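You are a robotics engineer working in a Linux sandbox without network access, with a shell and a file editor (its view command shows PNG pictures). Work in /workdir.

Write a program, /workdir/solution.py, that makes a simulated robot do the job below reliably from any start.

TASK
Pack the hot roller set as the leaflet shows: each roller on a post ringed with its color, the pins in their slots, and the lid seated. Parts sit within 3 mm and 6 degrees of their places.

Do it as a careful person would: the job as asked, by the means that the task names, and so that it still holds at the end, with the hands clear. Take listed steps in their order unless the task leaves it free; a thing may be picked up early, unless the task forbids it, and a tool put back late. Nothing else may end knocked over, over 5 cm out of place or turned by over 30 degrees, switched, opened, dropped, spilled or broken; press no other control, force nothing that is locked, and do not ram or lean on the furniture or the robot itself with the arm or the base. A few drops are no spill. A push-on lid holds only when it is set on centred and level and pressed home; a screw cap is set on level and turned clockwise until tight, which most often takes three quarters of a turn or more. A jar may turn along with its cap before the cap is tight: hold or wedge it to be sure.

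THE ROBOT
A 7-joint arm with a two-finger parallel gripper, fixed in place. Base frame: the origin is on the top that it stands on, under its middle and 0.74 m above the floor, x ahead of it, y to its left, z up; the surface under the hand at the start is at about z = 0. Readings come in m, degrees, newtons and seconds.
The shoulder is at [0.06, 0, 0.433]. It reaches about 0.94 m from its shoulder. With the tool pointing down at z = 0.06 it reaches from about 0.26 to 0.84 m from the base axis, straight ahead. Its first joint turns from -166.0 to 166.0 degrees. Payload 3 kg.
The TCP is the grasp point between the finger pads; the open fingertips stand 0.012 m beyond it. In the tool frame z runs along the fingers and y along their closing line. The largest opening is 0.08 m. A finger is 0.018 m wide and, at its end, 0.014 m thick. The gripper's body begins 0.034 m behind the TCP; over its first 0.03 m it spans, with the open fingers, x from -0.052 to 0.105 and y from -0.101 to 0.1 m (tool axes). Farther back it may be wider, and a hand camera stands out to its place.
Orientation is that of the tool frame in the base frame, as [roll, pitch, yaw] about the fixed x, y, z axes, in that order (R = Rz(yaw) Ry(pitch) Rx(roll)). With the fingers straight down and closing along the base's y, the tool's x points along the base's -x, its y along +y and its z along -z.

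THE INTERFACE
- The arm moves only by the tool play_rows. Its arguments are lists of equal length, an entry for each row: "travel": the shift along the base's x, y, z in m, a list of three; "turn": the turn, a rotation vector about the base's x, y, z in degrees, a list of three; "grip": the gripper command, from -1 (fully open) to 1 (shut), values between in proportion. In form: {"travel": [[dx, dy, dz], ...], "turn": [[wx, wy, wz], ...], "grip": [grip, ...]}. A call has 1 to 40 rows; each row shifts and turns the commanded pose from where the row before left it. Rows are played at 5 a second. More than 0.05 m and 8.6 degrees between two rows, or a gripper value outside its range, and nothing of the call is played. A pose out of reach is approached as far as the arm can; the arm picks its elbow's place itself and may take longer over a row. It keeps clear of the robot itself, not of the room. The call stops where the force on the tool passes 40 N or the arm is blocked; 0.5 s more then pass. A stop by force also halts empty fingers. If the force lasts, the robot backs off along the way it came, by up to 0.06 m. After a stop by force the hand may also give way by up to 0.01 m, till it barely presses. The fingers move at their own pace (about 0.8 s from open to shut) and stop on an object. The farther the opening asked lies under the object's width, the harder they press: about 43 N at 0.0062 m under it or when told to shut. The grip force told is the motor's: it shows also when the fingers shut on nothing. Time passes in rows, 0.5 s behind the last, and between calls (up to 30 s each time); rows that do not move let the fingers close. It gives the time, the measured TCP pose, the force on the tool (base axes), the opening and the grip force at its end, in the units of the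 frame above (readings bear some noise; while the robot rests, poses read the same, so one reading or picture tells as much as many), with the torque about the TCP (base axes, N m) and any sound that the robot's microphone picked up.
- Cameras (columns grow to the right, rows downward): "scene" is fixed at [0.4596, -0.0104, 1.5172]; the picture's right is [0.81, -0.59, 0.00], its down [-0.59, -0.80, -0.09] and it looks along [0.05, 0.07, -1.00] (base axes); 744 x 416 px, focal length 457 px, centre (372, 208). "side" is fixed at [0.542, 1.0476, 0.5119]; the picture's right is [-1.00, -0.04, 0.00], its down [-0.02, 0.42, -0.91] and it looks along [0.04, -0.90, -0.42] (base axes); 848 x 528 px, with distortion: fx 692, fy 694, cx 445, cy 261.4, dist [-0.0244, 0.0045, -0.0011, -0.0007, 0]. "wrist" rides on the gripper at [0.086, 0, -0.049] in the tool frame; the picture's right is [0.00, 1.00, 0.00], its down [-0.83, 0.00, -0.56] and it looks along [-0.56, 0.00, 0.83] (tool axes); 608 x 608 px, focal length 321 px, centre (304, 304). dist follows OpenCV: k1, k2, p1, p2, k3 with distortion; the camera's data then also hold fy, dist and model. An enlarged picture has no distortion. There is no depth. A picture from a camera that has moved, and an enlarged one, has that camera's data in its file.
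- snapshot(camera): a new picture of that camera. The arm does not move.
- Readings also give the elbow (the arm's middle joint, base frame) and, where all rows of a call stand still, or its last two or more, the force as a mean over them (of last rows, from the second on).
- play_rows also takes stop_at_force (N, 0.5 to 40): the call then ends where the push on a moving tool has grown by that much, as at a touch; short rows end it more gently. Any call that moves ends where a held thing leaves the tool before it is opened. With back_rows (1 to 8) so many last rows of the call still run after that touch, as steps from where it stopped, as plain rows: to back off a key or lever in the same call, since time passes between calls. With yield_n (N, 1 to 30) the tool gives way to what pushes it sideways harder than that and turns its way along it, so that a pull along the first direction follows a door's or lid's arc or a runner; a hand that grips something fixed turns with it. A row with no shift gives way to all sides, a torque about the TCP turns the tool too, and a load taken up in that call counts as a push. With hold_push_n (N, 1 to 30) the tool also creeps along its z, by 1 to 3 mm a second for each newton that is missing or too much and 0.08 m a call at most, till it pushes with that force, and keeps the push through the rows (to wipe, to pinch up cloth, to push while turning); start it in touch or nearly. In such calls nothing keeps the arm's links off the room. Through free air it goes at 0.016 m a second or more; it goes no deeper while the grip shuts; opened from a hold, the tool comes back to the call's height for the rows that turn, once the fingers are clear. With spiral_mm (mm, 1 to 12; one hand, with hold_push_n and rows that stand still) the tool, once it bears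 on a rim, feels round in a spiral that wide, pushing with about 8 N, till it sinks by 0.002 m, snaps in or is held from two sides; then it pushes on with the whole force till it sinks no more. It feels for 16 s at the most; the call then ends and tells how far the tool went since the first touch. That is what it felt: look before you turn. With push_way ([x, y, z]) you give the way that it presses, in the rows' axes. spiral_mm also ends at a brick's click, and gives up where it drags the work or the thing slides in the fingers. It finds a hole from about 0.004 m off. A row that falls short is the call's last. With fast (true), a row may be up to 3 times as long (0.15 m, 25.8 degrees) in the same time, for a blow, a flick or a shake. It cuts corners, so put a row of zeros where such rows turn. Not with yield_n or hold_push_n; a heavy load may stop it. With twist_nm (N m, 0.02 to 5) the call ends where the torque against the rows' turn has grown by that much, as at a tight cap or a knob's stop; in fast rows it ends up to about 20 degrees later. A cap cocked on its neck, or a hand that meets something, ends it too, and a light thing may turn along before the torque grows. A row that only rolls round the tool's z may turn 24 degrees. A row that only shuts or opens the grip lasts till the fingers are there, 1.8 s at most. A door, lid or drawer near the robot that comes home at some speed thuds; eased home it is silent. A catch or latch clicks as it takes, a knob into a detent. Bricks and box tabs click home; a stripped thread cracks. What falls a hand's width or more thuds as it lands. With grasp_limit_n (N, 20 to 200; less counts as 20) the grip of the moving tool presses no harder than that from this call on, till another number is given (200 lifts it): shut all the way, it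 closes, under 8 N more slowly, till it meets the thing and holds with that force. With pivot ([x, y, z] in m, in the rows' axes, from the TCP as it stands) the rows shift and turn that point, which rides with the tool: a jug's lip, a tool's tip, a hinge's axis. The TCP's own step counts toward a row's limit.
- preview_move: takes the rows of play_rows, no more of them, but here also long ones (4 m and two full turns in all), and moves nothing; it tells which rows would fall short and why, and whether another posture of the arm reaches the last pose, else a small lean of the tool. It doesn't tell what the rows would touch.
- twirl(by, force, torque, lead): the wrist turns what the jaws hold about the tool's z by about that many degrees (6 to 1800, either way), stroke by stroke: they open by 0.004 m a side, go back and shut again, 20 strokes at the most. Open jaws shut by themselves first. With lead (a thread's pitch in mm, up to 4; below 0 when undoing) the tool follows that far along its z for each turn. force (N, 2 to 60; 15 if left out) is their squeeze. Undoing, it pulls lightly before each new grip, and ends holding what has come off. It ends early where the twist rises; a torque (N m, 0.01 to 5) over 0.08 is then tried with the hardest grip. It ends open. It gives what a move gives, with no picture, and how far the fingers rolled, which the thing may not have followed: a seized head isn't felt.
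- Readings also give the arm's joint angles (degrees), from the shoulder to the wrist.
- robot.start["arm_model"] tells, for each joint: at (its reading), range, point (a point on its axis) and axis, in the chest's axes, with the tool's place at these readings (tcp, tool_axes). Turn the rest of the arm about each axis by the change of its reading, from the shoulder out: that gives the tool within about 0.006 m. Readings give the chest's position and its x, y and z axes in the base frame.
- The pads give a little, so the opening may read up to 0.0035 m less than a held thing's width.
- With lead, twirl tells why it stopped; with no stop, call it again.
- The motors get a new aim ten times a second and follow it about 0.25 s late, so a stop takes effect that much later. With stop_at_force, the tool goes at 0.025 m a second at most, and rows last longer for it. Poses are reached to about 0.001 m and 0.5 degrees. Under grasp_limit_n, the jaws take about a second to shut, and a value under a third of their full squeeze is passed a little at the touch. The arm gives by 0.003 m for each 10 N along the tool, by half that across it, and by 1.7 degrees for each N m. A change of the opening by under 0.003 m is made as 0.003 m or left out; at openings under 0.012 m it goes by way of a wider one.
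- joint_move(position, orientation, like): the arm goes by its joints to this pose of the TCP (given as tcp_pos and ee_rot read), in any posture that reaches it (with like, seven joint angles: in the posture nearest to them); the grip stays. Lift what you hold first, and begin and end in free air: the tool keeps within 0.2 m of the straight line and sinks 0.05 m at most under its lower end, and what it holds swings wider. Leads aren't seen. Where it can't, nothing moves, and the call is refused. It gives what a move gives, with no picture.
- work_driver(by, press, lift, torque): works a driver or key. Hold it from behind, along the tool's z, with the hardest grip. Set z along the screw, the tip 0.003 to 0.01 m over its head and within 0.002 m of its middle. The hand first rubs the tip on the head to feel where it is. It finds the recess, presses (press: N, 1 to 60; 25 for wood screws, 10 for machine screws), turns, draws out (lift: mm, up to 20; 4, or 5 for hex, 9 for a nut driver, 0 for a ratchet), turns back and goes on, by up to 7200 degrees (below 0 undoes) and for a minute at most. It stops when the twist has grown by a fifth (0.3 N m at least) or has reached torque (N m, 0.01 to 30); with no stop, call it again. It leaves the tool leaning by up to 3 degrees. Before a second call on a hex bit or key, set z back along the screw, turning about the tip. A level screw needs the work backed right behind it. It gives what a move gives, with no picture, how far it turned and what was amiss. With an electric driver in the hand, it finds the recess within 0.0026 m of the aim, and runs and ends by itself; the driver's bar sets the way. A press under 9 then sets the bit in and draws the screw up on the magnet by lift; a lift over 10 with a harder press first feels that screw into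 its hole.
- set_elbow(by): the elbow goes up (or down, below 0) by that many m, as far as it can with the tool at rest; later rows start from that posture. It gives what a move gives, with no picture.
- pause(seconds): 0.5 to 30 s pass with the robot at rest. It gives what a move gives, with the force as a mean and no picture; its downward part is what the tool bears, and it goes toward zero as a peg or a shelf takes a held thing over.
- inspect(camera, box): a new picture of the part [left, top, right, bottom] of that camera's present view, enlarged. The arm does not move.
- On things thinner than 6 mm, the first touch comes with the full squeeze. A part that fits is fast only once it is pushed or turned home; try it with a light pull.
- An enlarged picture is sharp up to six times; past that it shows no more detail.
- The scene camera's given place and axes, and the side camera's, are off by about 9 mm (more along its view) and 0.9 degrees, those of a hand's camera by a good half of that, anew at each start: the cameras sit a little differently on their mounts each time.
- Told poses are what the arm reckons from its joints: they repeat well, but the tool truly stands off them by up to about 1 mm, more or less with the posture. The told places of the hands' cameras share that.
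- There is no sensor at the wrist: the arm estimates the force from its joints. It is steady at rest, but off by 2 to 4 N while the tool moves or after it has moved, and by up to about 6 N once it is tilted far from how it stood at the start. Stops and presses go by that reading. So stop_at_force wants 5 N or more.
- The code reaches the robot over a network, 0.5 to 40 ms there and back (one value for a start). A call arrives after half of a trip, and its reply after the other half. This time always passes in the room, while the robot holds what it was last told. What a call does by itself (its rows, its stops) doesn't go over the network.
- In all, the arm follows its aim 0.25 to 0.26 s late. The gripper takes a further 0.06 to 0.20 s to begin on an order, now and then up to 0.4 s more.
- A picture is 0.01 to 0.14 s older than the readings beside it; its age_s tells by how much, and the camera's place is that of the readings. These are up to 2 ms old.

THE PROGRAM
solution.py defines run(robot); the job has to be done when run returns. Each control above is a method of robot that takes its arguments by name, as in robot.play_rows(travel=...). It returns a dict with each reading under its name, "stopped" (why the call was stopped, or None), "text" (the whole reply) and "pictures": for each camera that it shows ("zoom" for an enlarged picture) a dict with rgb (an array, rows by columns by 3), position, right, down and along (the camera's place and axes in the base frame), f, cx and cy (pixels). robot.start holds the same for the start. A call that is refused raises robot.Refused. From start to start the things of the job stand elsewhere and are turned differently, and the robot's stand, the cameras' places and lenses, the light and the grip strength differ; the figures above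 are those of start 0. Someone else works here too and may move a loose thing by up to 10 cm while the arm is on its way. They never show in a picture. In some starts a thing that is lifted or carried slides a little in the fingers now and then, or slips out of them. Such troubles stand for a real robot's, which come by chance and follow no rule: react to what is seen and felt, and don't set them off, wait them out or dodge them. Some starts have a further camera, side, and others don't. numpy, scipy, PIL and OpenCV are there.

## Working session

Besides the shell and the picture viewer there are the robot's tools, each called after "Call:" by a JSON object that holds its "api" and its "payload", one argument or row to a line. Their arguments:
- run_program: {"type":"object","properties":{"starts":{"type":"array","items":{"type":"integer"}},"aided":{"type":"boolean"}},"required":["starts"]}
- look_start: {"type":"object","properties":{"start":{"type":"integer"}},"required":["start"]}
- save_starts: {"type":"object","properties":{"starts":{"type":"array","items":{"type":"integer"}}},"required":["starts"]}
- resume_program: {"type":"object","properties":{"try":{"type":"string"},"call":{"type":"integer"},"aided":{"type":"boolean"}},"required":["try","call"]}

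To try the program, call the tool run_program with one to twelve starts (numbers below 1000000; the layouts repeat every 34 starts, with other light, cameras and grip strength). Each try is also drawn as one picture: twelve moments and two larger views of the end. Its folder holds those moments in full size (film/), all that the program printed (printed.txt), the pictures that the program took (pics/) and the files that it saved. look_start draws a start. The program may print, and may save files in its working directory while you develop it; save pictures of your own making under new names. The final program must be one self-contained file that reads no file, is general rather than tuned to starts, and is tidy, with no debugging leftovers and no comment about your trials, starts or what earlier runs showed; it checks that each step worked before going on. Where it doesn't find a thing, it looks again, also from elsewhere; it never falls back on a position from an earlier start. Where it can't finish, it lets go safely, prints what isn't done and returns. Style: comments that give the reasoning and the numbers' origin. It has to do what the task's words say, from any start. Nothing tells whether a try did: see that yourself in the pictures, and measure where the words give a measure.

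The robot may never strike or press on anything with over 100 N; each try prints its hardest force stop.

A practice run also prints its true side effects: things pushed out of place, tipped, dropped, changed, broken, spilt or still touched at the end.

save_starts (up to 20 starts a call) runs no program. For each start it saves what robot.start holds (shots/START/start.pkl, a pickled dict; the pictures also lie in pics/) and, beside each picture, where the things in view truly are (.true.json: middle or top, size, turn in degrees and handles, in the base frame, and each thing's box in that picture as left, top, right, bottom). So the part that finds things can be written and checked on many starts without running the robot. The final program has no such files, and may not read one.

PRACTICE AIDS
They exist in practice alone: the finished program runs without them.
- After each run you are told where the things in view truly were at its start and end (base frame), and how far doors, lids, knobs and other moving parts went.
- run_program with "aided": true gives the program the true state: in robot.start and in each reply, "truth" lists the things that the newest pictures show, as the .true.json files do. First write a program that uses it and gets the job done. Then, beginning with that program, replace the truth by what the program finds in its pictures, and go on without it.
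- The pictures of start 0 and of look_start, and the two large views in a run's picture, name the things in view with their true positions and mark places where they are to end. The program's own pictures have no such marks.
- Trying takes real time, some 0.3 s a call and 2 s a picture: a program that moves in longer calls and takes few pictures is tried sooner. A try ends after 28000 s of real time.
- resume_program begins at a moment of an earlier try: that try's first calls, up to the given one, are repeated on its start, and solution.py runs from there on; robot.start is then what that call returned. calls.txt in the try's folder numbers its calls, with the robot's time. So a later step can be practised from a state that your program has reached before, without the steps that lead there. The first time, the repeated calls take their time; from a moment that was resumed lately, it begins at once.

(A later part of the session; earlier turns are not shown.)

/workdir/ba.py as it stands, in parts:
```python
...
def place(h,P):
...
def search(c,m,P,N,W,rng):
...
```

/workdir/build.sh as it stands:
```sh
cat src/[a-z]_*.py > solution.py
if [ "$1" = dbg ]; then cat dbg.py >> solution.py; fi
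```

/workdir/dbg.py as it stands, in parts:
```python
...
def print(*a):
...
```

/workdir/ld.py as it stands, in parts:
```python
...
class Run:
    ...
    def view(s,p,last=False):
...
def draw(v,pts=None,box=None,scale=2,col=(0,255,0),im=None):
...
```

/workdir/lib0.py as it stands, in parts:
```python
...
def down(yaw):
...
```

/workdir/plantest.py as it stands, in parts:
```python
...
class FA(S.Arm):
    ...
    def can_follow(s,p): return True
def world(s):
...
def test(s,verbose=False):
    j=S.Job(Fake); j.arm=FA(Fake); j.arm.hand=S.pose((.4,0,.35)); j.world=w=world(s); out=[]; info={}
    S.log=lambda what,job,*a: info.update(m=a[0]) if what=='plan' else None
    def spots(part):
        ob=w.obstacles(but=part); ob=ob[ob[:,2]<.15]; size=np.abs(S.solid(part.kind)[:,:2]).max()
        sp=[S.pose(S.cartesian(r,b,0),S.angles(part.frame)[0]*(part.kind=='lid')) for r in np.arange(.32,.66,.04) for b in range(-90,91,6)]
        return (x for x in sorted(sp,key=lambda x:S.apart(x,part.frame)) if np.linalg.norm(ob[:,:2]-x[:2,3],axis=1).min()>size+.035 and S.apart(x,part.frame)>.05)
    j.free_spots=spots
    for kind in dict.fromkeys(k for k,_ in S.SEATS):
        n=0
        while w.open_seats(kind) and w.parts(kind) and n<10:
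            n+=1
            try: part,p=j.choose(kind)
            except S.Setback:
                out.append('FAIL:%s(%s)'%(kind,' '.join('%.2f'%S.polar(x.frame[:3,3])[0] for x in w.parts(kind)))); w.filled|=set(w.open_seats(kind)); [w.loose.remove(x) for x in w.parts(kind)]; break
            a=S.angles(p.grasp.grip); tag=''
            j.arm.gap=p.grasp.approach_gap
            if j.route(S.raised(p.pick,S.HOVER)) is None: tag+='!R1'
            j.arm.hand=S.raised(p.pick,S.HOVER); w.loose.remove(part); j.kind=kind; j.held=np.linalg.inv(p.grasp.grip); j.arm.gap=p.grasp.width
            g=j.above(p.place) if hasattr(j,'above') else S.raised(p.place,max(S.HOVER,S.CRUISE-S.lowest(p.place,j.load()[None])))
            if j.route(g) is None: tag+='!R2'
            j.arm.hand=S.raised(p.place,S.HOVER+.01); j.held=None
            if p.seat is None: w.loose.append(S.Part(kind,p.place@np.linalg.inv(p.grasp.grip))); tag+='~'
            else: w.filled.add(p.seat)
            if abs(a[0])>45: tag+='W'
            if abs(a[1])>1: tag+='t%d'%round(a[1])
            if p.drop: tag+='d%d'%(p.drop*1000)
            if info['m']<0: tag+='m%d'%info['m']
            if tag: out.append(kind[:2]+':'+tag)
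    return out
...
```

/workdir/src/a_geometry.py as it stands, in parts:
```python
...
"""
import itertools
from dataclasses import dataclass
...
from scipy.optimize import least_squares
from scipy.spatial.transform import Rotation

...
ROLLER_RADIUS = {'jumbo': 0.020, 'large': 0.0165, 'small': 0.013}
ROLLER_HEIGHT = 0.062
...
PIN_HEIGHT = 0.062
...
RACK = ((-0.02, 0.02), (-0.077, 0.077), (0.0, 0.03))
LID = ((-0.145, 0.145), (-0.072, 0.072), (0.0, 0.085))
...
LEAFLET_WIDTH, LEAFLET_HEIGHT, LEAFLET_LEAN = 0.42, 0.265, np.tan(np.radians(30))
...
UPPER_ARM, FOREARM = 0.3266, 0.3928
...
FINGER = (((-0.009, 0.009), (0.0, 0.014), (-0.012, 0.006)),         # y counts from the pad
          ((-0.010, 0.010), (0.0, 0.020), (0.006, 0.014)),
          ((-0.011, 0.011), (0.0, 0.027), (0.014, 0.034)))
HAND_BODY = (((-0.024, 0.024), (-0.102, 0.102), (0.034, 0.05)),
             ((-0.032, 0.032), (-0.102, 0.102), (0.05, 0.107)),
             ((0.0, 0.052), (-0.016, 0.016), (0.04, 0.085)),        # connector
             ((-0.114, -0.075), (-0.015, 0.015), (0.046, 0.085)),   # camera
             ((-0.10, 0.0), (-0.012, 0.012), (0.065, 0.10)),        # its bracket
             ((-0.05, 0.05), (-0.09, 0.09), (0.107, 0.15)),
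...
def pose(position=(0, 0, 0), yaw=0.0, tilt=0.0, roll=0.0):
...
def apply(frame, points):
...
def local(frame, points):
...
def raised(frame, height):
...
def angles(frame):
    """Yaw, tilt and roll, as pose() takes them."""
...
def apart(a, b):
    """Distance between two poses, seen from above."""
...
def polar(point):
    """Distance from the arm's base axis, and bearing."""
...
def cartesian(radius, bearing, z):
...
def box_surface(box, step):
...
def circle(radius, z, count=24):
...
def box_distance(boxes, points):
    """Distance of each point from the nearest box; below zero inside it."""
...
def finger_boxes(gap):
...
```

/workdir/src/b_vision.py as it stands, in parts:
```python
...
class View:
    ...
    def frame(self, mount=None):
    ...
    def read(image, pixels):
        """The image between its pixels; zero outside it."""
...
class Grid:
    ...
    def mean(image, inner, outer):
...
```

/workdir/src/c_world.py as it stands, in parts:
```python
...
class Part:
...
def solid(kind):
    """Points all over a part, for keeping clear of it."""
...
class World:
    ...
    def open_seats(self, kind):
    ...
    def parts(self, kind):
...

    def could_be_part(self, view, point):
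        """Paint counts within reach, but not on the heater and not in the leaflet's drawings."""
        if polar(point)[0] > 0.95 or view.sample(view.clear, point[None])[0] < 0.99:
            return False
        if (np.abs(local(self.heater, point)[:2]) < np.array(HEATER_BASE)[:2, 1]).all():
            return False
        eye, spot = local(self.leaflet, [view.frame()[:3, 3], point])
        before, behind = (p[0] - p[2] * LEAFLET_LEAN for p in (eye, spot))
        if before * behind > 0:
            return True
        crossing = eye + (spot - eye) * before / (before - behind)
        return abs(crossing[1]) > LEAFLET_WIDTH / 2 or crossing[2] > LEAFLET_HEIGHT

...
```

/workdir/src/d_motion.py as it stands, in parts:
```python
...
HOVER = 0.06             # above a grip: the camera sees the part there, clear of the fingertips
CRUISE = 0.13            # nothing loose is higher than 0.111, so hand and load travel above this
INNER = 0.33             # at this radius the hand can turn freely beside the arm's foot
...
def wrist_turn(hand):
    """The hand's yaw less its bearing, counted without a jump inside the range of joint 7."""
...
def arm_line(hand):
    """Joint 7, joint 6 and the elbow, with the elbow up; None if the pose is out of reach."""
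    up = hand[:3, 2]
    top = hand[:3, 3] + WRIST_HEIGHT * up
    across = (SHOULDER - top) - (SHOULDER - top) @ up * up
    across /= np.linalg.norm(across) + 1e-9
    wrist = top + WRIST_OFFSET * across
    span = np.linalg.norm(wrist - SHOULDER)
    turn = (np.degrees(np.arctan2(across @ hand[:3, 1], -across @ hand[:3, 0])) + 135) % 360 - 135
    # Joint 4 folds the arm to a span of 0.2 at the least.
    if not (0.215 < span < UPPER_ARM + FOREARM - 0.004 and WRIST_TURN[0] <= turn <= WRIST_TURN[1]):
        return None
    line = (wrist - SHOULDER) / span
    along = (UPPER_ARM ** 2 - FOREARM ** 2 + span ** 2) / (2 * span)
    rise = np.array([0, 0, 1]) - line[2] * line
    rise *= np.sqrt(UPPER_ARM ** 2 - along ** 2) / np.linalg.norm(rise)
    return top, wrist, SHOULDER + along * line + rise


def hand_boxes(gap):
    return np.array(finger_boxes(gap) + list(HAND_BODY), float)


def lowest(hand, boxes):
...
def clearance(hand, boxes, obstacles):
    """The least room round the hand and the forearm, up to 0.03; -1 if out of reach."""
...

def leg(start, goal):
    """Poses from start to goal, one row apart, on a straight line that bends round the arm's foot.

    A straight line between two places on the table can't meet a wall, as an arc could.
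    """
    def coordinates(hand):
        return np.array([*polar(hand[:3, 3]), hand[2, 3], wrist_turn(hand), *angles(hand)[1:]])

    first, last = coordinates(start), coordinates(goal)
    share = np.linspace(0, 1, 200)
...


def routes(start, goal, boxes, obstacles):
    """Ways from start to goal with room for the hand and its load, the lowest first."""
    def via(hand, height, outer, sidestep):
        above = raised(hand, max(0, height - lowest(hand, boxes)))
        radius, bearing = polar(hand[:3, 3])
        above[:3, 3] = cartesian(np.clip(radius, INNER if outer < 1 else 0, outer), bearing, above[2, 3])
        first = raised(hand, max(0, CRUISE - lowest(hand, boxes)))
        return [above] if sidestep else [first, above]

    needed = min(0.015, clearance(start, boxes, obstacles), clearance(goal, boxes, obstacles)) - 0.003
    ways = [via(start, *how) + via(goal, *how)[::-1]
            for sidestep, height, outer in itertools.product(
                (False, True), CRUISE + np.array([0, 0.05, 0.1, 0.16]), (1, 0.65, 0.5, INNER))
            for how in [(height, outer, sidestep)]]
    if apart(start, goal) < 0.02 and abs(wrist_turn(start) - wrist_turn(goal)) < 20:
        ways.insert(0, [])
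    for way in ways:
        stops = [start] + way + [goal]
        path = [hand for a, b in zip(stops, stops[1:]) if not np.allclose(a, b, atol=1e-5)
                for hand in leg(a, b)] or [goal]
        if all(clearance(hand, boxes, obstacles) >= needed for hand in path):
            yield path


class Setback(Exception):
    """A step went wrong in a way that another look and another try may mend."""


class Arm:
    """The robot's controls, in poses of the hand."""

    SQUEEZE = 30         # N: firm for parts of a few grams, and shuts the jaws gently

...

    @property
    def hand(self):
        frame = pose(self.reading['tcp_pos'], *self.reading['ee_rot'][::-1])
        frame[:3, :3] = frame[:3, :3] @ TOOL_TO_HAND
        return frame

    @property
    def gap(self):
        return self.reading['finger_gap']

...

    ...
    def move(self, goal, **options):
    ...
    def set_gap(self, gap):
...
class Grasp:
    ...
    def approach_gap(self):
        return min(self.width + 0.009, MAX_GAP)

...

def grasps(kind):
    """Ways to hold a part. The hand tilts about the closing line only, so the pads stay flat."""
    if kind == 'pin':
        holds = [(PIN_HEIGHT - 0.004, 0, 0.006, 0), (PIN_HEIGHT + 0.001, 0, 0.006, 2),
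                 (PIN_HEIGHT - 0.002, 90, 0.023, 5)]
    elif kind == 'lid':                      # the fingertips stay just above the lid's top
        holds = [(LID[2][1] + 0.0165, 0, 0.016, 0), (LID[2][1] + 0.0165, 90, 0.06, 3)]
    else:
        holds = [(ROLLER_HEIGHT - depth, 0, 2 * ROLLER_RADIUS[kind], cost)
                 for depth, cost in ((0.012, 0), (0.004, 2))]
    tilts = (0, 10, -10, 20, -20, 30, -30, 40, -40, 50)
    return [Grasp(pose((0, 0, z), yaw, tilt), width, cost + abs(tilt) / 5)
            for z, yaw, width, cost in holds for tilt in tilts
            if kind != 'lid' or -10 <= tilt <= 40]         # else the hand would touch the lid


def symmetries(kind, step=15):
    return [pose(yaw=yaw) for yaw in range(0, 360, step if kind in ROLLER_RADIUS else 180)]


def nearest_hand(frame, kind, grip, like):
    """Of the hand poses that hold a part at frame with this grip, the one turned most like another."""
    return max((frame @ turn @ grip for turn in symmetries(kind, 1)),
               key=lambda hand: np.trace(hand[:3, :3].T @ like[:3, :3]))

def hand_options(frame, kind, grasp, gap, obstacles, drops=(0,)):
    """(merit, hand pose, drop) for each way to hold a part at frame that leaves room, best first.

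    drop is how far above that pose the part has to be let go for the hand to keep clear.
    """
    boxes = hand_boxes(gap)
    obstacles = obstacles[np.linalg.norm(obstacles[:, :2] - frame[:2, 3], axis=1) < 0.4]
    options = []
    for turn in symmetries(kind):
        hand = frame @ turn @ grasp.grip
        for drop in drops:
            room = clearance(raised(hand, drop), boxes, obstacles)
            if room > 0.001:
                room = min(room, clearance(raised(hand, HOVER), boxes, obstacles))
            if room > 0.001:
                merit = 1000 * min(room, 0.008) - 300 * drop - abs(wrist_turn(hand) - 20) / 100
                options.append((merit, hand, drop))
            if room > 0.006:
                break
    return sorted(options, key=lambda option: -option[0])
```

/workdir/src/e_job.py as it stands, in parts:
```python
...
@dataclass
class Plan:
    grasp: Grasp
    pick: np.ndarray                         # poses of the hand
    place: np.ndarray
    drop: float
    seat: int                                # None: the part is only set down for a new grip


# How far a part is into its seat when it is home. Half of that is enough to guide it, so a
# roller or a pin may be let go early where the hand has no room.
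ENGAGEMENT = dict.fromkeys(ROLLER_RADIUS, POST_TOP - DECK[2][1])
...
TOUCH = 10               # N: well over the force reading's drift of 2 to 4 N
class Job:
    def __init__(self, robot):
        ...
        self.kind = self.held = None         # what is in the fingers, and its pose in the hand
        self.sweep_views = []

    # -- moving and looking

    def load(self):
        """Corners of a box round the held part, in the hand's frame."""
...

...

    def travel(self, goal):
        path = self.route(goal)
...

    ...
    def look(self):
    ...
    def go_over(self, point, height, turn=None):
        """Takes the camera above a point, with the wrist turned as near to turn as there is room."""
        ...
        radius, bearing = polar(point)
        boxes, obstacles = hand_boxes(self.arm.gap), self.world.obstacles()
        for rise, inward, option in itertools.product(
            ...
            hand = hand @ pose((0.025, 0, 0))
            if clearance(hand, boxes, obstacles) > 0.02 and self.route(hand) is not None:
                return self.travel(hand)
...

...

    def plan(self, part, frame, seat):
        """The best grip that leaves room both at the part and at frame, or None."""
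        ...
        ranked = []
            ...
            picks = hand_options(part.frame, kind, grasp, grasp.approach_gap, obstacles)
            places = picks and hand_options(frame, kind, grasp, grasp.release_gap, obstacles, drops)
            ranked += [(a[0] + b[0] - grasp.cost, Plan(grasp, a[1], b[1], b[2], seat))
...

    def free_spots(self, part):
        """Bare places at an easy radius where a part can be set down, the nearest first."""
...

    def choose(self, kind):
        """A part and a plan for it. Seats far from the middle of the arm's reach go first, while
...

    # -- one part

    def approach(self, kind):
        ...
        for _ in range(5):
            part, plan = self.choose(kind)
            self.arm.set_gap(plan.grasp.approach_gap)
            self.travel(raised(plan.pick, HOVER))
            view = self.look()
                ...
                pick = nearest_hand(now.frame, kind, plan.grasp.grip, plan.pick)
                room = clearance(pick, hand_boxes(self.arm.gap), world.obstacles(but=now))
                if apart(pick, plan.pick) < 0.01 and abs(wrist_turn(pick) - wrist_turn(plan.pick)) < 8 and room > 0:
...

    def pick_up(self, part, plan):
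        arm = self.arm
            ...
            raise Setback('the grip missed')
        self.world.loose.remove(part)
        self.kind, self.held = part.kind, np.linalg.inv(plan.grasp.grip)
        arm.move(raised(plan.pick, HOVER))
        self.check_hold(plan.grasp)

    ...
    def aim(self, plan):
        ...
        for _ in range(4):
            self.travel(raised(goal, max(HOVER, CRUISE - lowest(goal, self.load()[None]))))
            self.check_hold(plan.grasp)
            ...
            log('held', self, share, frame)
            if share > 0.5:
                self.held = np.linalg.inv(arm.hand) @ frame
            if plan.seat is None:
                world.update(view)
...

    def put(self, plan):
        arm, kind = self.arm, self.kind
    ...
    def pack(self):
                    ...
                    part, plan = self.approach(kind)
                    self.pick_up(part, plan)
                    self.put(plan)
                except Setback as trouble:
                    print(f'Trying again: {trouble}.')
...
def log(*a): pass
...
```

```bash
cd /workdir && python3 - <<'E'
p='src/a_geometry.py'; s=open(p).read()
s=s.replace("""          ((-0.010, 0.010), (0.0, 0.020), (0.006, 0.014)),
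          ((-0.011, 0.011), (0.0, 0.027), (0.014, 0.034)))""","""          ((-0.010, 0.010), (0.0, 0.017), (0.006, 0.010)),
          ((-0.010, 0.010), (0.0, 0.0215), (0.010, 0.016)),
          ((-0.011, 0.011), (0.0, 0.027), (0.016, 0.034)))""")
open(p,'w').write(s)
p='src/e_job.py'; s=open(p).read()
s=s.replace("""            places = picks and hand_options(frame, kind, grasp, grasp.release_gap, obstacles, drops)""","""            # A pin next door may be brushed as the fingers open: it is loose in its slot.
            gap = grasp.width if kind == 'pin' else grasp.release_gap
            places = picks and hand_options(frame, kind, grasp, gap, obstacles, drops)""")
open(p,'w').write(s)
p='src/d_motion.py'; s=open(p).read()
s=s.replace("(PIN_HEIGHT - 0.002, 90, 0.023, 5)]","(PIN_HEIGHT - 0.002, 90, 0.023, 30)]").replace("self.width + 0.009","self.width + 0.008")
open(p,'w').write(s)
E
cat > pt.sh <<'E'
sh build.sh; export OMP_NUM_THREADS=1; (python3 plantest.py $(seq 0 16) > /tmp/a.txt & python3 plantest.py $(seq 17 33) > /tmp/b.txt; wait); cat /tmp/a.txt /tmp/b.txt
E
sh pt.sh | sed -E 's/ (ju|la|sm):t-?[12]0//g' ; python3 - <<'E'
from plantest import *
for s in (0,21,25,33,17,10,15,27,5):
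    w=world(s); l=w.parts('lid')[0].frame; r,b=S.polar(l[:3,3]); print(s,round(r,3),round(b),round((S.angles(l)[0]-b+90)%180-90))
for s in (7,):
    w=world(s); print([(p.kind[:2],np.round(p.frame[:2,3],3).tolist()) for p in w.loose if S.polar(p.frame[:3,3])[0]<.3],w.heater[:2,3],S.angles(w.heater))
for s in (24,26,12,31,11):
    w=world(s); print(s,[np.round(p.frame[:2,3],3).tolist() for p in w.parts('pin')],round(S.angles(w.parts('pin')[0].frame)[0]),w.heater[:2,3],round(S.angles(w.heater)[0]))
E
```

```text
0 la:t30d7 pi:d3 pi:d3 FAIL:lid(0.87) 3s
1 la:t40 pi:d3 3s
2 la:t50m0 sm:t30 pi:Wt40d3m-25 pi:Wt30m-24 pi:t40d10 pi:t30d3m-2 pi:Wt20m-19 li:t10 4s
3 ju:t-40 pi:t10 pi:t10d3 3s
4 ju:t30 pi:t10 pi:d3 li:t20 2s
5 pi:d3 pi:d3 li:Wt20 2s
6 ju:t40 pi:t20 pi:d3 li:t-10 3s
7 ju:t30 FAIL:jumbo(0.14) pi:t10d3 pi:d3 pi:d3 2s
8 la:t30 pi:t30 pi:t20 pi:t20 pi:t10 pi:t10d3 2s
9 pi:d3 pi:t20 2s
10 ju:!R2t-30 pi:t10d3 li:Wt30 2s
11 pi:t10 pi:Wt20m-18 pi:t40d3m-8 pi:t50d7m-9 pi:Wt40m-30 1s
12 pi:Wm-14 pi:t10 pi:t20 pi:t20 pi:t20d7 li:t10 1s
13 pi:d3 2s
14 la:t30 la:t40 pi:t10d3 li:t10 3s
15 ju:t-30 pi:d3 li:Wt30 3s
16 pi:t30 pi:t10 pi:t20d7 li:t10 2s
17 sm:t30 pi:d3 li:Wt30 2s
18 pi:t10d3 2s
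19 la:t40 pi:t40d7m-1 pi:t30d3m-2 pi:t30d3m-4 pi:t20 pi:t20d7 3s
20 pi:Wt30d3m-29 pi:t40d3m-7 pi:t30d3m-2 pi:t20 pi:d3 3s
21 pi:d3 pi:d3 FAIL:lid(0.87) 2s
22 ju:t40 pi:d3 pi:d3 li:Wt-10 2s
23 pi:d3 pi:t10 pi:t20 pi:Wt30m-21 3s
24 pi:t30 pi:t30d3m-5 pi:t30d3m-3 pi:t40d3m-6 pi:t40d10m0 2s
25 pi:d3 FAIL:lid(0.86) 2s
26 ju:t30 pi:t10 pi:t20m0 pi:t30d3m-2 pi:t30d3m-2 FAIL:pin(0.17) li:t10 2s
27 ju:t-30 pi:t10 li:Wt30 2s
28 la:t40m0 pi:t20 pi:t20 pi:t10 pi:t10 pi:t10d3 2s
29 pi:d3 2s
30 ju:t40 pi:t20 pi:d3 pi:d3 2s
31 pi:d3 pi:t30d3m-3 pi:t40d3m-8 2s
32 pi:d3 li:t20 2s
33 pi:d3 pi:d3 FAIL:lid(0.87) 2s
0 0.872 30 -76
21 0.873 29 -57
25 0.862 33 -74
33 0.873 36 -65
17 0.864 23 73
10 0.851 79 -82
15 0.849 80 72
27 0.849 67 82
5 0.843 -11 86
[('ju', [0.174, -0.198]), ('ju', [0.184, -0.074]), ('ju', [0.248, -0.172]), ('la', [0.224, -0.249])] [0.382 0.033] [38.  0.  0.]
24 [[0.215, 0.058], [0.224, 0.087], [0.233, 0.115], [0.241, 0.141], [0.25, 0.169]] -17 [ 0.402 -0.003] -121
26 [[0.229, 0.039], [0.24, 0.067], [0.252, 0.094], [0.262, 0.119], [0.273, 0.147]] -22 [ 0.336 -0.056] 41
12 [[0.147, -0.206], [0.177, -0.202], [0.207, -0.198], [0.233, -0.195], [0.263, -0.191]] -83 [ 0.397 -0.333] -95
31 [[0.245, 0.128], [0.267, 0.148], [0.29, 0.168], [0.309, 0.186], [0.332, 0.206]] -48 [ 0.413 -0.015] -46
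11 [[0.168, -0.13], [0.198, -0.131], [0.228, -0.132], [0.255, -0.132], [0.285, -0.133]] -92 [ 0.178 -0.348] -162
```

```bash
cd /workdir && python3 - <<'E'
p='src/d_motion.py'; s=open(p).read()
s=s.replace("UPPER_ARM + FOREARM - 0.004","UPPER_ARM + FOREARM - 0.0015")
a=s.index("def routes("); b=s.index("class Setback")
s=s[:a]+'''def routes(start, goal, boxes, obstacles):
    """Ways from start to goal with room for the hand and its load, the lowest first.

    Each rises straight up, crosses over at some height and radius, and comes straight down.
    """
    def lifted(hand, height):
        return raised(hand, max(0, height - lowest(hand, boxes)))

    def crossing(hand, height, outer):
        via = lifted(hand, height)
        radius, bearing = polar(via[:3, 3])
        via[:3, 3] = cartesian(np.clip(radius, INNER * (outer < 1), outer), bearing, via[2, 3])
        return via

    def through(*stops):
        return [hand for a, b in zip(stops, stops[1:]) if not np.allclose(a, b, atol=1e-5)
                for hand in leg(a, b)]

    if apart(start, goal) < 0.02 and np.abs(start[:3, :3] - goal[:3, :3]).max() < 0.2:
        yield leg(start, goal)
    for floor in (CRUISE, 0):                # beside the arm's foot there may be no room to rise
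        first, last = lifted(start, floor), lifted(goal, floor)
        ends = min(clearance(hand, boxes, obstacles) for hand in (first, last))
        needed = np.clip(ends - 0.003, -0.002, 0.012)
        for rise, outer in itertools.product((0, 0.05, 0.1, 0.16), (1, 0.65, 0.5, INNER)):
            middle = through(first, crossing(start, CRUISE + rise, outer),
                             crossing(goal, CRUISE + rise, outer), last)
            if all(clearance(hand, boxes, obstacles) >= needed for hand in middle):
                yield through(start, first) + middle + through(last, goal) + [goal]


'''+s[b:]
a=s.index("def grasps("); b=s.index("def symmetries")
s=s[:a]+'''def grasps(kind):
    """Ways to hold a part. The hand tilts about the closing line only, so the pads stay flat."""
    found = []
    for tilt in (0, 10, -10, 20, -20, 30, -30, 40, -40, 50):
        if kind == 'lid':
            # The fingertips stay 2 mm over the lid's top, across the handle or end to end. A grip
            # off the middle wins a few millimetres of reach.
            lean = np.radians(tilt)
            z = LID[2][1] + 0.002 + 0.012 * np.cos(lean) + 0.009 * abs(np.sin(lean))
            holds = [(0.005 * np.sin(lean) + shift, z, yaw, width, cost) for shift, yaw, width, cost in (
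                (0, 0, 0.016, 0), (0.015, 0, 0.016, 5), (-0.015, 0, 0.016, 5),
                (0, 90, 0.06, 3), (0.004, 90, 0.06, 6)) if -10 <= tilt]   # else the camera meets the lid
        elif kind == 'pin':
            holds = [(0, PIN_HEIGHT - depth, 0, 0.006, cost) for depth, cost in ((0.004, 0), (-0.001, 2))]
        else:
            holds = [(0, ROLLER_HEIGHT - depth, 0, 2 * ROLLER_RADIUS[kind], cost)
                     for depth, cost in ((0.012, 0), (0.004, 2))]
        found += [Grasp(pose(yaw=yaw) @ pose((x, 0, z), 0, tilt), width, cost + abs(tilt) / 5)
                  for x, z, yaw, width, cost in holds]
    return found


'''+s[b:]
open(p,'w').write(s)

p='src/e_job.py'; s=open(p).read()
a=s.index("    def plan(self"); b=s.index("    def free_spots")
s=s[:a]+'''    def picks(self, part, choices):
        obstacles = self.world.obstacles(but=part)
        return [hand_options(part.frame, part.kind, grasp, grasp.approach_gap, obstacles)
                for grasp in choices]

    def places(self, kind, frame, choices, early):
        obstacles = self.world.obstacles()
        drops = np.linspace(0, ENGAGEMENT[kind] / 2, 4) if early and kind != 'lid' else (0,)
        # A pin next door may be brushed as the fingers open: it is loose in its slot.
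        return [hand_options(frame, kind, grasp, grasp.width if kind == 'pin' else grasp.release_gap,
                             obstacles, drops) for grasp in choices]

    @staticmethod
    def combine(part, seat, choices, picks, places):
        """Plans that take a part up and put it down with one and the same grip."""
        return [Plan(part, seat, grasp, pick, place, drop, a + b - grasp.cost)
                for grasp, ups, downs in zip(choices, picks, places)
                for a, pick, _ in ups[:3] for b, place, drop in downs[:3]]

    def first_in_reach(self, plans):
        """The best plan that the robot's own preview passes, or None."""
        def reaches(hand):
            key = hand.round(4).tobytes()
            if key not in self.verdicts:
                high = raised(hand, HOVER)
                outside = high.copy()
                outside[:3, 3] = cartesian(0.45, polar(hand[:3, 3])[1], 0.25)
                self.verdicts[key] = self.arm.can_follow(
                    leg(self.arm.hand, outside) + leg(outside, high) + leg(high, hand))
            return self.verdicts[key]

        return next((plan for plan in sorted(plans, key=lambda plan: -plan.merit)[:60]
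                     if reaches(plan.pick) and reaches(raised(plan.place, plan.drop))), None)

'''+s[b:]
a=s.index("    def choose(self"); b=s.index("    # -- one part")
s=s[:a]+'''    def plan_regrip(self, part):
        """A plan to set a part down where the hand can take it again upright, or None."""
        choices = grasps(part.kind)
        picks = self.picks(part, choices)
        for spot in itertools.islice(self.free_spots(part), 0, 15, 3) if any(picks) else ():
            plan = self.first_in_reach(self.combine(part, None, choices, picks,
                                                    self.places(part.kind, spot, choices, False)))
            if plan:
                return plan
        return None

    def choose(self, kind):
        """The next move with a part of this kind.

        Room only shrinks as the heater fills, so the part or seat with the least room goes first.
        """
        world, choices = self.world, grasps(kind)
        picks = {part: self.picks(part, choices) for part in world.parts(kind)}
        places = {seat: self.places(kind, world.seat(seat), choices, True)
                  for seat in world.open_seats(kind)}
        plans = [plan for part in picks for seat in places
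                 for plan in self.combine(part, seat, choices, picks[part], places[seat])]
        groups = [(part, [plan for plan in plans if plan.part is part]) for part in picks]
        groups += [(None, [plan for plan in plans if plan.seat == seat]) for seat in places]
        for part, group in sorted(groups, key=lambda entry: max(
                (plan.merit for plan in entry[1]), default=-np.inf)):
            plan = self.first_in_reach(group)
            if plan is None and part is not None and kind != 'pin':
                plan = self.plan_regrip(part)
            if plan is not None:
                log('plan', self, plan.merit, plan, plan.part)
                return plan
        raise Setback(f'no grip leaves room for a {kind} part')

'''+s[b:]
s=s.replace("""class Plan:
    grasp: Grasp
    pick: np.ndarray                         # poses of the hand
    place: np.ndarray
    drop: float
    seat: int                                # None: the part is only set down for a new grip
""","""class Plan:
    part: Part
    seat: int                                # None: the part is only set down for a new grip
    grasp: Grasp
    pick: np.ndarray                         # poses of the hand
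    place: np.ndarray
    drop: float
    merit: float
""")
s=s.replace("        self.sweep_views = []\n","        self.sweep_views = []\n        self.verdicts = {}                   # the robot's answers on poses of the hand\n")
s=s.replace("            part, plan = self.choose(kind)\n","            plan = self.choose(kind)\n            part = plan.part\n")
s=s.replace("""            if share > 0.5:
                self.held = np.linalg.inv(arm.hand) @ frame
""","")
open(p,'w').write(s)
s=open('plantest.py').read()
s=s.replace("try: part,p=j.choose(kind)","try: p=j.choose(kind); part=p.part")
open('plantest.py','w').write(s)
E
sh pt.sh | sed -E 's/ (ju|la|sm|pi):t-?[12]0( |$)/\2/g; s/ pi:d3//g'
```

```text
0 la:t30 sm:t20 FAIL:lid(0.87) 20s
1 ju:t20 la:t40 24s
2 la:t20 la:!R2t10 sm:t30 pi:t50d10m-11 pi:t40d3m-5 pi:!R2t30d3m-4 pi:t30d7 FAIL:pin(0.54) li:t10 28s
3 ju:!R2t-40 ju:!R1t10 sm:t20 pi:t10d3 pi:t10d3 27s
4 ju:t30 la:t20 pi:t10d3 li:t20 24s
5 sm:t20 pi:t10d3 li:Wt20 25s
6 ju:t40 ju:!R2 pi:!R2t20 li:t-10 29s
7 ju:t40 ju:t30d7 ju:t10 la:!R2t10 la:!R2 pi:t10d3 pi:t10d3 22s
8 la:t30 sm:t10 pi:t30 pi:t20 pi:t10d3 23s
9 la:!R2t20 pi:t10 26s
10 ju:t-30 pi:t10d3 li:Wt20 23s
11 ju:t-10 pi:t50m-3 pi:t10d3 FAIL:pin(0.17 0.21 0.24) 25s
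12 sm:t-10 pi:t10 pi:t20d7 FAIL:pin(0.28) li:t10 21s
13 la:t20 25s
14 ju:t10 la:t-40 la:t30 la:!R2t20 sm:!R2 pi:t10d3 pi:t10d3 pi:t10d3 li:t10 25s
15 ju:t30 la:t20 sm:t10 li:Wt20 24s
16 sm:!R2t-10 pi:!R2t30 pi:!R2t10 pi:t20d7 li:t10 22s
17 sm:t30 li:Wt30 21s
18 la:t10 22s
19 ju:!R2 la:t40 sm:t10 pi:t40d7m-1 pi:t30d3m-1 pi:t30d3m-2 pi:t20d7 30s
20 la:t20 la:!R2 sm:!R2t10 pi:t50d10m-12 pi:t40d3m-6 pi:t30d3m-4 pi:t10d3 24s
21 ju:t10 FAIL:lid(0.87) 22s
22 ju:t40 la:t10 li:Wt-10 27s
23 la:t20 la:t30d7 pi:t20 pi:t10d3 FAIL:pin(0.22) 23s
24 sm:!R2t-10 pi:t40m-1 pi:!R2t30m0 pi:t20d7 pi:t40d10m0 pi:t30d7 22s
25 ju:t20 FAIL:lid(0.86) 21s
26 ju:t30 ju:t20 ju:!R2t20 la:!R2t10 pi:t30 pi:t30 pi:t10d3 pi:t20d7 FAIL:pin(0.17) li:t10 23s
27 ju:t30 pi:t10d3 li:Wt20 25s
28 la:t40m0 sm:!R2 pi:t20 pi:t10 26s
29 ju:t10 sm:t10 27s
30 ju:t40 ju:!R2 26s
31 la:t20 pi:t40m-2 pi:t30 24s
32 li:t20 24s
33 la:t10 FAIL:lid(0.87) 23s
```

```bash
cd /workdir && cat > t5.py <<'E'
from plantest import *
# far lids
for s in (0,21,25,33):
    w=world(s); part=w.parts('lid')[0]; best=[]
    for g in S.grasps('lid'):
        for t in S.symmetries('lid'):
            h=part.frame@t@g.grip; up=h[:3,2]; top=h[:3,3]+.207*up; ac=(S.SHOULDER-top)-(S.SHOULDER-top)@up*up; ac/=np.linalg.norm(ac)
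            span=np.linalg.norm(top+.088*ac-S.SHOULDER); turn=(np.degrees(np.arctan2(ac@h[:3,1],-ac@h[:3,0]))+135)%360-135
            best.append((round(span,4),round(turn),np.round(S.angles(g.grip)[:2]).tolist(),round(S.wrist_turn(h))))
    print(s,sorted(best)[:3])
# routes
orig=S.Job.route
def route(self,goal):
    r=orig(self,goal)
    if r is None:
        boxes=S.hand_boxes(self.arm.gap)
        if self.held is not None: boxes=np.vstack([boxes,[self.load()]])
        ob=self.world.obstacles(); a=self.arm.hand
        up=lambda h:S.raised(h,max(0,S.CRUISE-S.lowest(h,boxes)))
        print(' R',np.round(S.polar(a[:3,3]),2),round(S.wrist_turn(a)),'->',np.round(S.polar(goal[:3,3]),2),round(S.wrist_turn(goal)),[round(S.clearance(h,boxes,ob)*1000) for h in [up(a)]+S.leg(up(a),up(goal))])
    return r
S.Job.route=route
for s in (9,16): print(s,test(s))
E
python3 t5.py | sed 's/np.float64//g'
```

```text
0 [((0.7009), 217, [90.0, 50.0], 194), ((0.7043), 207, [90.0, 40.0], 194), ((0.7045), 217, [90.0, 50.0], 194)]
21 [((0.7082), -114, [90.0, 50.0], 214), ((0.7112), -114, [90.0, 50.0], 213), ((0.7146), -125, [90.0, 40.0], 213)]
25 [((0.6918), 220, [90.0, 50.0], 196), ((0.6954), 220, [90.0, 50.0], 196), ((0.6955), 209, [90.0, 40.0], 196)]
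33 [((0.7039), -124, [90.0, 50.0], 205), ((0.7073), -124, [90.0, 50.0], 205), ((0.7096), 223, [90.0, 40.0], 205)]
 R [ 0.48 13.83] 16 -> [ 0.24 21.8 ] -43 [30, 30, 30, 30, 30, 22, 22, 22, 22, -1000]
9 ['la:t20', 'la:!R2t20', 'la:t10', 'pi:t10', 'pi:d3', 'pi:d3']
 R [  0.8  -67.39] 22 -> [  0.3  -72.79] 68 [30, 30, 30, 30, 30, 30, 30, 30, 30, 30, 30, 28, 22, 22, 25, -1000]
 R [  0.38 -22.8 ] 85 -> [  0.27 -89.87] 85 [30, 30, 30, 30, 30, 30, 30, 28, 27, 23, 22, -1000]
 R [  0.3  -21.44] 83 -> [  0.29 -90.29] 85 [30, 30, -1000, -1000, -1000, -1000, -1000, -1000, -1000, -1000, -1000, -1000]
16 ['la:t-10', 'sm:!R2t-10', 'sm:t10', 'pi:!R2t30', 'pi:!R2t10', 'pi:t20d7', 'pi:d3', 'pi:d3', 'li:t10']
```

```bash
cd /workdir && python3 - <<'E'
p='src/d_motion.py'; s=open(p).read()
s=s.replace("CRUISE = 0.13            # nothing loose is higher than 0.111, so hand and load travel above this","CRUISE = 0.12            # nothing loose is higher than 0.111, so hand and load travel above this")
a=s.index("def hand_boxes("); b=s.index("def leg(")
s=s[:a]+'''class Bulk:
    """The room that the hand takes up at some opening, and its load if it has one."""

    def __init__(self, gap, kind=None, held=None):
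        self.groups = [(np.eye(4), np.array(finger_boxes(gap) + list(HAND_BODY), float))]
        if held is not None:
            points = solid(kind)
            self.groups.append((held, np.stack([points.min(0), points.max(0)], 1)[None]))

    def lowest(self, hand):
        return min((apply(hand @ frame, boxes.mean(2))[:, 2]
                    - np.ptp(boxes, axis=2) / 2 @ np.abs((hand @ frame)[2, :3])).min()
                   for frame, boxes in self.groups)

    def lifted(self, hand, floor):
        """The pose straight above at which nothing hangs lower than floor."""
        return raised(hand, max(0, floor - self.lowest(hand)))

    def distance(self, hand, points):
        """From the nearest of these points, up to 0.03."""
        room = 0.03
        for frame, boxes in self.groups:
            near = local(hand @ frame, points)
            near = near[((near > boxes[..., 0].min(0) - room) & (near < boxes[..., 1].max(0) + room)).all(1)]
            room = min(room, box_distance(boxes, near).min(initial=room))
        return room

    def clearance(self, hand, obstacles):
        """The least room round hand, load and forearm, up to 0.03; -1 if out of reach."""
        line = arm_line(hand)
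        if line is None:
            return -1.0
        lowest = self.lowest(hand)
        room = min(lowest, self.distance(hand, obstacles[obstacles[:, 2] > lowest - 0.03]))
        # Only the leaflet stands high enough for the arm's links, which are 0.065 in radius.
        links = np.vstack([np.linspace(line[0], line[1], 3), np.linspace(line[1], line[2], 10)])
        links = links[links[:, 2] < LEAFLET_HEIGHT + 0.1]
        high = obstacles[obstacles[:, 2] > 0.14]
        high = high[polar(high.T)[0] > 0.2]
        return min(room, cdist(links, high).min(initial=1) - 0.065)


'''+s[b:]
s=s.replace("def routes(start, goal, boxes, obstacles):","def routes(start, goal, bulk, obstacles):")
s=s.replace("""    def lifted(hand, height):
        return raised(hand, max(0, height - lowest(hand, boxes)))

""","")
s=s.replace("via = lifted(hand, height)","via = bulk.lifted(hand, height)").replace("first, last = lifted(start, floor), lifted(goal, floor)","first, last = bulk.lifted(start, floor), bulk.lifted(goal, floor)")
s=s.replace("clearance(hand, boxes, obstacles) for hand in (first, last)","bulk.clearance(hand, obstacles) for hand in (first, last)").replace("all(clearance(hand, boxes, obstacles) >= needed","all(bulk.clearance(hand, obstacles) >= needed")
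s=s.replace("itertools.product((0, 0.05, 0.1, 0.16), (1, 0.65, 0.5, INNER))","itertools.product((0.015, 0.06, 0.11, 0.17), (1, 0.65, 0.5, INNER))")
s=s.replace("(0.004, 90, 0.06, 6)) if -10 <= tilt]   # else the camera meets the lid","(0.004 * np.sign(tilt), 90, 0.06, 6))]")
s=s.replace("""                  for x, z, yaw, width, cost in holds]
    return found
""","""                  for x, z, yaw, width, cost in holds]
    if kind == 'lid':                        # the lid is wide enough to meet a leaning hand
        top = box_surface(LID, 0.01)
        found = [grasp for grasp in found if Bulk(grasp.width).distance(grasp.grip, top) > 0.0015]
    return found
""")
a=s.index("def hand_options(")
s=s[:a]+'''def hand_options(frame, kind, grasp, gap, obstacles, drops=(0,)):
    """(merit, hand pose, drop) for each way to hold a part at frame that leaves room, best first.

    drop is how far above that pose the part has to be let go for the hand to keep clear.
    """
    bulk = Bulk(gap)
    obstacles = obstacles[np.linalg.norm(obstacles[:, :2] - frame[:2, 3], axis=1) < 0.4]
    # A part on the heater has to be brought in over its neighbours.
    rise = CRUISE - frame[2, 3] if frame[2, 3] > 0.02 else HOVER
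    options = []
    for turn in symmetries(kind):
        hand = frame @ turn @ grasp.grip
        above = bulk.clearance(raised(hand, rise), obstacles)
        for drop in drops if above > 0.001 else ():
            room = min(above, bulk.clearance(raised(hand, drop), obstacles))
            if room > 0.001:
                merit = 1000 * min(room, 0.008) - 300 * drop - abs(wrist_turn(hand) - 20) / 100
                options.append((merit, hand, drop))
            if room > min(0.006, above - 1e-6):
                break
    return sorted(options, key=lambda option: -option[0])


'''
open(p,'w').write(s)
p='src/a_geometry.py'; s=open(p).read()
s=s.replace("from scipy.spatial.transform","from scipy.spatial.distance import cdist\nfrom scipy.spatial.transform").replace("import itertools","import copy\nimport itertools")
open(p,'w').write(s)

p='src/c_world.py'; s=open(p).read()
s=s.replace("    def could_be_part(",'''    def with_rack_moved(self, shift):
        moved = copy.copy(self)
        moved.rack = pose(shift) @ self.rack
        moved.loose = [Part('pin', pose(shift) @ part.frame) if part.kind == 'pin' else part
                       for part in self.loose]
        return moved

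    def could_be_part(''')
open(p,'w').write(s)

p='src/e_job.py'; s=open(p).read()
a=s.index("    def load(self)"); b=s.index("    def travel(")
s=s[:a]+'''    @property
    def bulk(self):
        return Bulk(self.arm.gap, self.kind, self.held)

    def route(self, goal):
        ways = routes(self.arm.hand, goal, self.bulk, self.world.obstacles())
        return next((path for path in itertools.islice(ways, 6) if self.arm.can_follow(path)), None)

'''+s[b:]
s=s.replace("boxes, obstacles = hand_boxes(self.arm.gap), self.world.obstacles()","bulk, obstacles = self.bulk, self.world.obstacles()").replace("clearance(hand, boxes, obstacles) > 0.02","bulk.clearance(hand, obstacles) > 0.02")
s=s.replace("clearance(pick, hand_boxes(self.arm.gap), world.obstacles(but=now))","self.bulk.clearance(pick, world.obstacles(but=now))")
s=s.replace("self.travel(raised(goal, max(HOVER, CRUISE - lowest(goal, self.load()[None]))))","self.travel(self.bulk.lifted(goal, CRUISE if plan.seat is not None else HOVER))")
s=s.replace("""    def picks(self, part, choices):
        obstacles = self.world.obstacles(but=part)
""","""    def picks(self, part, choices, world=None):
        obstacles = (world or self.world).obstacles(but=part)
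""")
s=s.replace("    def choose(self, kind):",'''    def plan_rack_shift(self):
        """A plan to draw the rack, by one of its pins, to where all of them have more room.

        0.04 keeps it well within the 5 cm that a thing may end from its place.
        """
        world, choices = self.world, grasps('pin')

        def least_room(state):
            return min(max((options[0][0] - grasp.cost for grasp, options in
                            zip(choices, self.picks(pin, choices, state)) if options), default=-99)
                       for pin in state.parts('pin'))

        others = copy.copy(world)
        others.rack, others.loose = None, [part for part in world.loose if part.kind != 'pin']
        others = others.obstacles()
        states = [world.with_rack_moved(shift) for shift in circle(0.04, 0, 16)]
        states = [state for state in states if box_distance(RACK, local(state.rack, others)).min() > 0.008]
        best = max(states, key=least_room, default=world)
        if least_room(best) < least_room(world) + 2:
            return None
        shift = pose(best.rack[:3, 3] - world.rack[:3, 3])
        # The nearer the pin is to the rack's middle, the less the rack tends to turn.
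        plans = [Plan(pin, None, grasp, pick, shift @ pick, 0, merit - grasp.cost - 50 * apart(pin.frame, world.rack))
                 for pin in world.parts('pin') for grasp, options in zip(choices, self.picks(pin, choices))
                 for merit, pick, _ in options
                 if Bulk(grasp.approach_gap).clearance(shift @ pick, others) > 0.002]
        return self.first_in_reach(plans)

    def choose(self, kind):''')
s=s.replace("""            if plan is None and part is not None and kind != 'pin':
                plan = self.plan_regrip(part)
""","""            if part is not None and kind != 'pin':
                plan = plan or self.plan_regrip(part)
            elif part is not None and (plan is None or plan.merit < 2) and self.may_shift_rack:
                plan = self.plan_rack_shift() or plan
""")
s=s.replace("        self.sweep_views = []\n","        self.sweep_views = []\n        self.may_shift_rack = True\n")
s=s.replace("    def put(self, plan):",'''    def shift_rack(self, plan):
        arm = self.arm
        self.may_shift_rack = False
        shift = plan.place[:3, 3] - plan.pick[:3, 3]
        arm.move(pose(shift) @ arm.hand, stop_at_force=TOUCH)
        arm.set_gap(plan.grasp.release_gap)
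        arm.move(raised(arm.hand, HOVER))
        self.world = self.world.with_rack_moved(shift)
        self.go_over(self.world.rack[:3, 3], 0.2)
        self.look()

    def put(self, plan):''')
s=s.replace("""        self.world.loose.remove(part)
        self.kind, self.held = part.kind, np.linalg.inv(plan.grasp.grip)
        arm.move(raised(plan.pick, HOVER))
""","""
    def lift(self, part, plan):
        self.world.loose.remove(part)
        self.kind, self.held = part.kind, np.linalg.inv(plan.grasp.grip)
        self.arm.move(raised(plan.pick, HOVER))
""").replace("def pick_up(","def grip(")
s=s.replace("""                    self.pick_up(part, plan)
                    self.put(plan)
""","""                    self.grip(part, plan)
                    if kind == 'pin' and plan.seat is None:
                        self.shift_rack(plan)
                    else:
                        self.lift(part, plan)
                        self.put(plan)
""")
open(p,'w').write(s)
s=open('plantest.py').read()
s=s.replace("            j.arm.hand=S.raised(p.pick,S.HOVER); w.loose","""            if kind=='pin' and p.seat is None:
                sh=p.place[:3,3]-p.pick[:3,3]; j.world=w=w.with_rack_moved(sh); j.may_shift_rack=False; out.append('RACK%st%d%s'%(np.round(sh[:2]*1000).astype(int).tolist(),round(a[1]),tag)); continue
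            j.arm.hand=S.raised(p.pick,S.HOVER); w.loose""")
s=s.replace("g=j.above(p.place) if hasattr(j,'above') else S.raised(p.place,max(S.HOVER,S.CRUISE-S.lowest(p.place,j.load()[None])))","g=j.bulk.lifted(p.place,S.CRUISE if p.seat is not None else S.HOVER)")
open('plantest.py','w').write(s)
E
cat > pt.sh <<'E'
sh build.sh; export OMP_NUM_THREADS=1; L=${@:-$(seq 0 33)}; echo $L | tr ' ' '\n' | xargs -P2 -n1 python3 plantest.py | sort -n | sed -E 's/ (ju|la|sm|pi):t-?[12]0( |$)/\2/g;s/ (ju|la|sm|pi):t-?[12]0( |$)/\2/g; s/ pi:(t10)?d3//g'
E
sh pt.sh
```

```text
0 la:t30 li:Wt-40 19s
1 la:t40 24s
2 sm:t30 pi:t50d10m-11 pi:t40d3m-5 pi:t30 pi:t40d3m-5 FAIL:pin(0.54) li:t10 31s
3 ju:t-40 ju:!R1t10 23s
4 ju:t30 li:t-20 21s
5 li:Wt-20 21s
6 ju:t40 pi:t20 li:t-10 21s
7 ju:t40 ju:t30d7 la:t20 17s
8 la:t30 pi:t30 19s
9 la:t20d7 19s
10 ju:t-30 li:Wt-20 19s
11 RACK[15, -37]t10 pi:t30 pi:t20d7 23s
12 RACK[-15, -37]t20 li:t10 22s
13 22s
14 la:t-40 la:t30 la:t30 li:t10 16s
15 ju:t30 sm:t10 li:Wt-20 21s
16 pi:t30 li:t10 19s
17 sm:t30 li:Wt-30 21s
18 22s
19 la:t40 pi:t40d7m-1 pi:t30d3m-1 pi:t30d3m-2 pi:t20d7 21s
20 la:t10 pi:t50d10m-12 pi:t40d3m-6 pi:t30d3m-4 18s
21 li:Wt-40 21s
22 ju:t40 li:Wt-10 23s
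23 la:t30 RACK[37, 15]t0 20s
24 RACK[40, 0]t20 pi:t30 pi:t20d7 22s
25 li:Wt-30 18s
26 ju:t30 ju:t30 la:t10 RACK[15, 37]t10 pi:t30 pi:t30d3 li:t10 15s
27 ju:t30 li:Wt-20 21s
28 la:t40m0 pi:t20 21s
29 sm:t10 21s
30 ju:t40 19s
31 RACK[37, 15]t0 23s
32 li:t-20 20s
33 li:Wt-40 18s
```

```bash
cd /workdir
cat > rep.py <<'E'
import sys,glob,re
import numpy as np
for d in sorted(glob.glob(f'runs/{sys.argv[1]}_start{sys.argv[2] if sys.argv[2:] else "*"}'),key=lambda d:int(d.split('start')[1])):
    print('==',d); L=open(d+'/log.txt').read().split('\n'); prev=None; plan=''; npre=0
    for l in L:
        show=False; num=lambda pat:[float(x) for x in re.search(pat,l).group(1).split()]
        if ' plan ' in l: plan=l
        elif 'preview:' in l: npre+=1
        elif 'true in hand' in l:
            e=num(r'\[(.*?)\]'); show=max(abs(e[0]),abs(e[1]))>2.6 or abs(e[2])>2 or num(r'tilt (\S+)')[0]>2
        elif ' calibrate ' in l: show=num(r'share (\S+)')[0]<.85
        elif ' heater ' in l: show=num(r'share (\S+)')[0]<.6 or num(r'moved (\S+)')[0]>3
        elif ' approach ' in l: show='NONE' in l or num(r'moved (\S+)')[0]>9
        elif ' grip ' in l: show=False
        elif ' held ' in l: show='-v' in sys.argv
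        elif ' put ' in l: show=num(r'short (\S+)')[0]>3
        elif ' seated ' in l: show=num(r'off (\S+)')[0]>2.9 or num(r'share (\S+)')[0]<.55
        elif 'setback' in l or l.startswith('cpu'): pass
        else: show=bool(l.strip())
        if show:
            if plan: print('  ',re.sub(r'merit |grip |\[\d+ p\d+ t\d+\] plan ','',plan)[:100]); plan=''
            print(l[:150])
    print('   previews failed',npre,L[-2])
E
sh build.sh dbg
```

```text
(no output)
```

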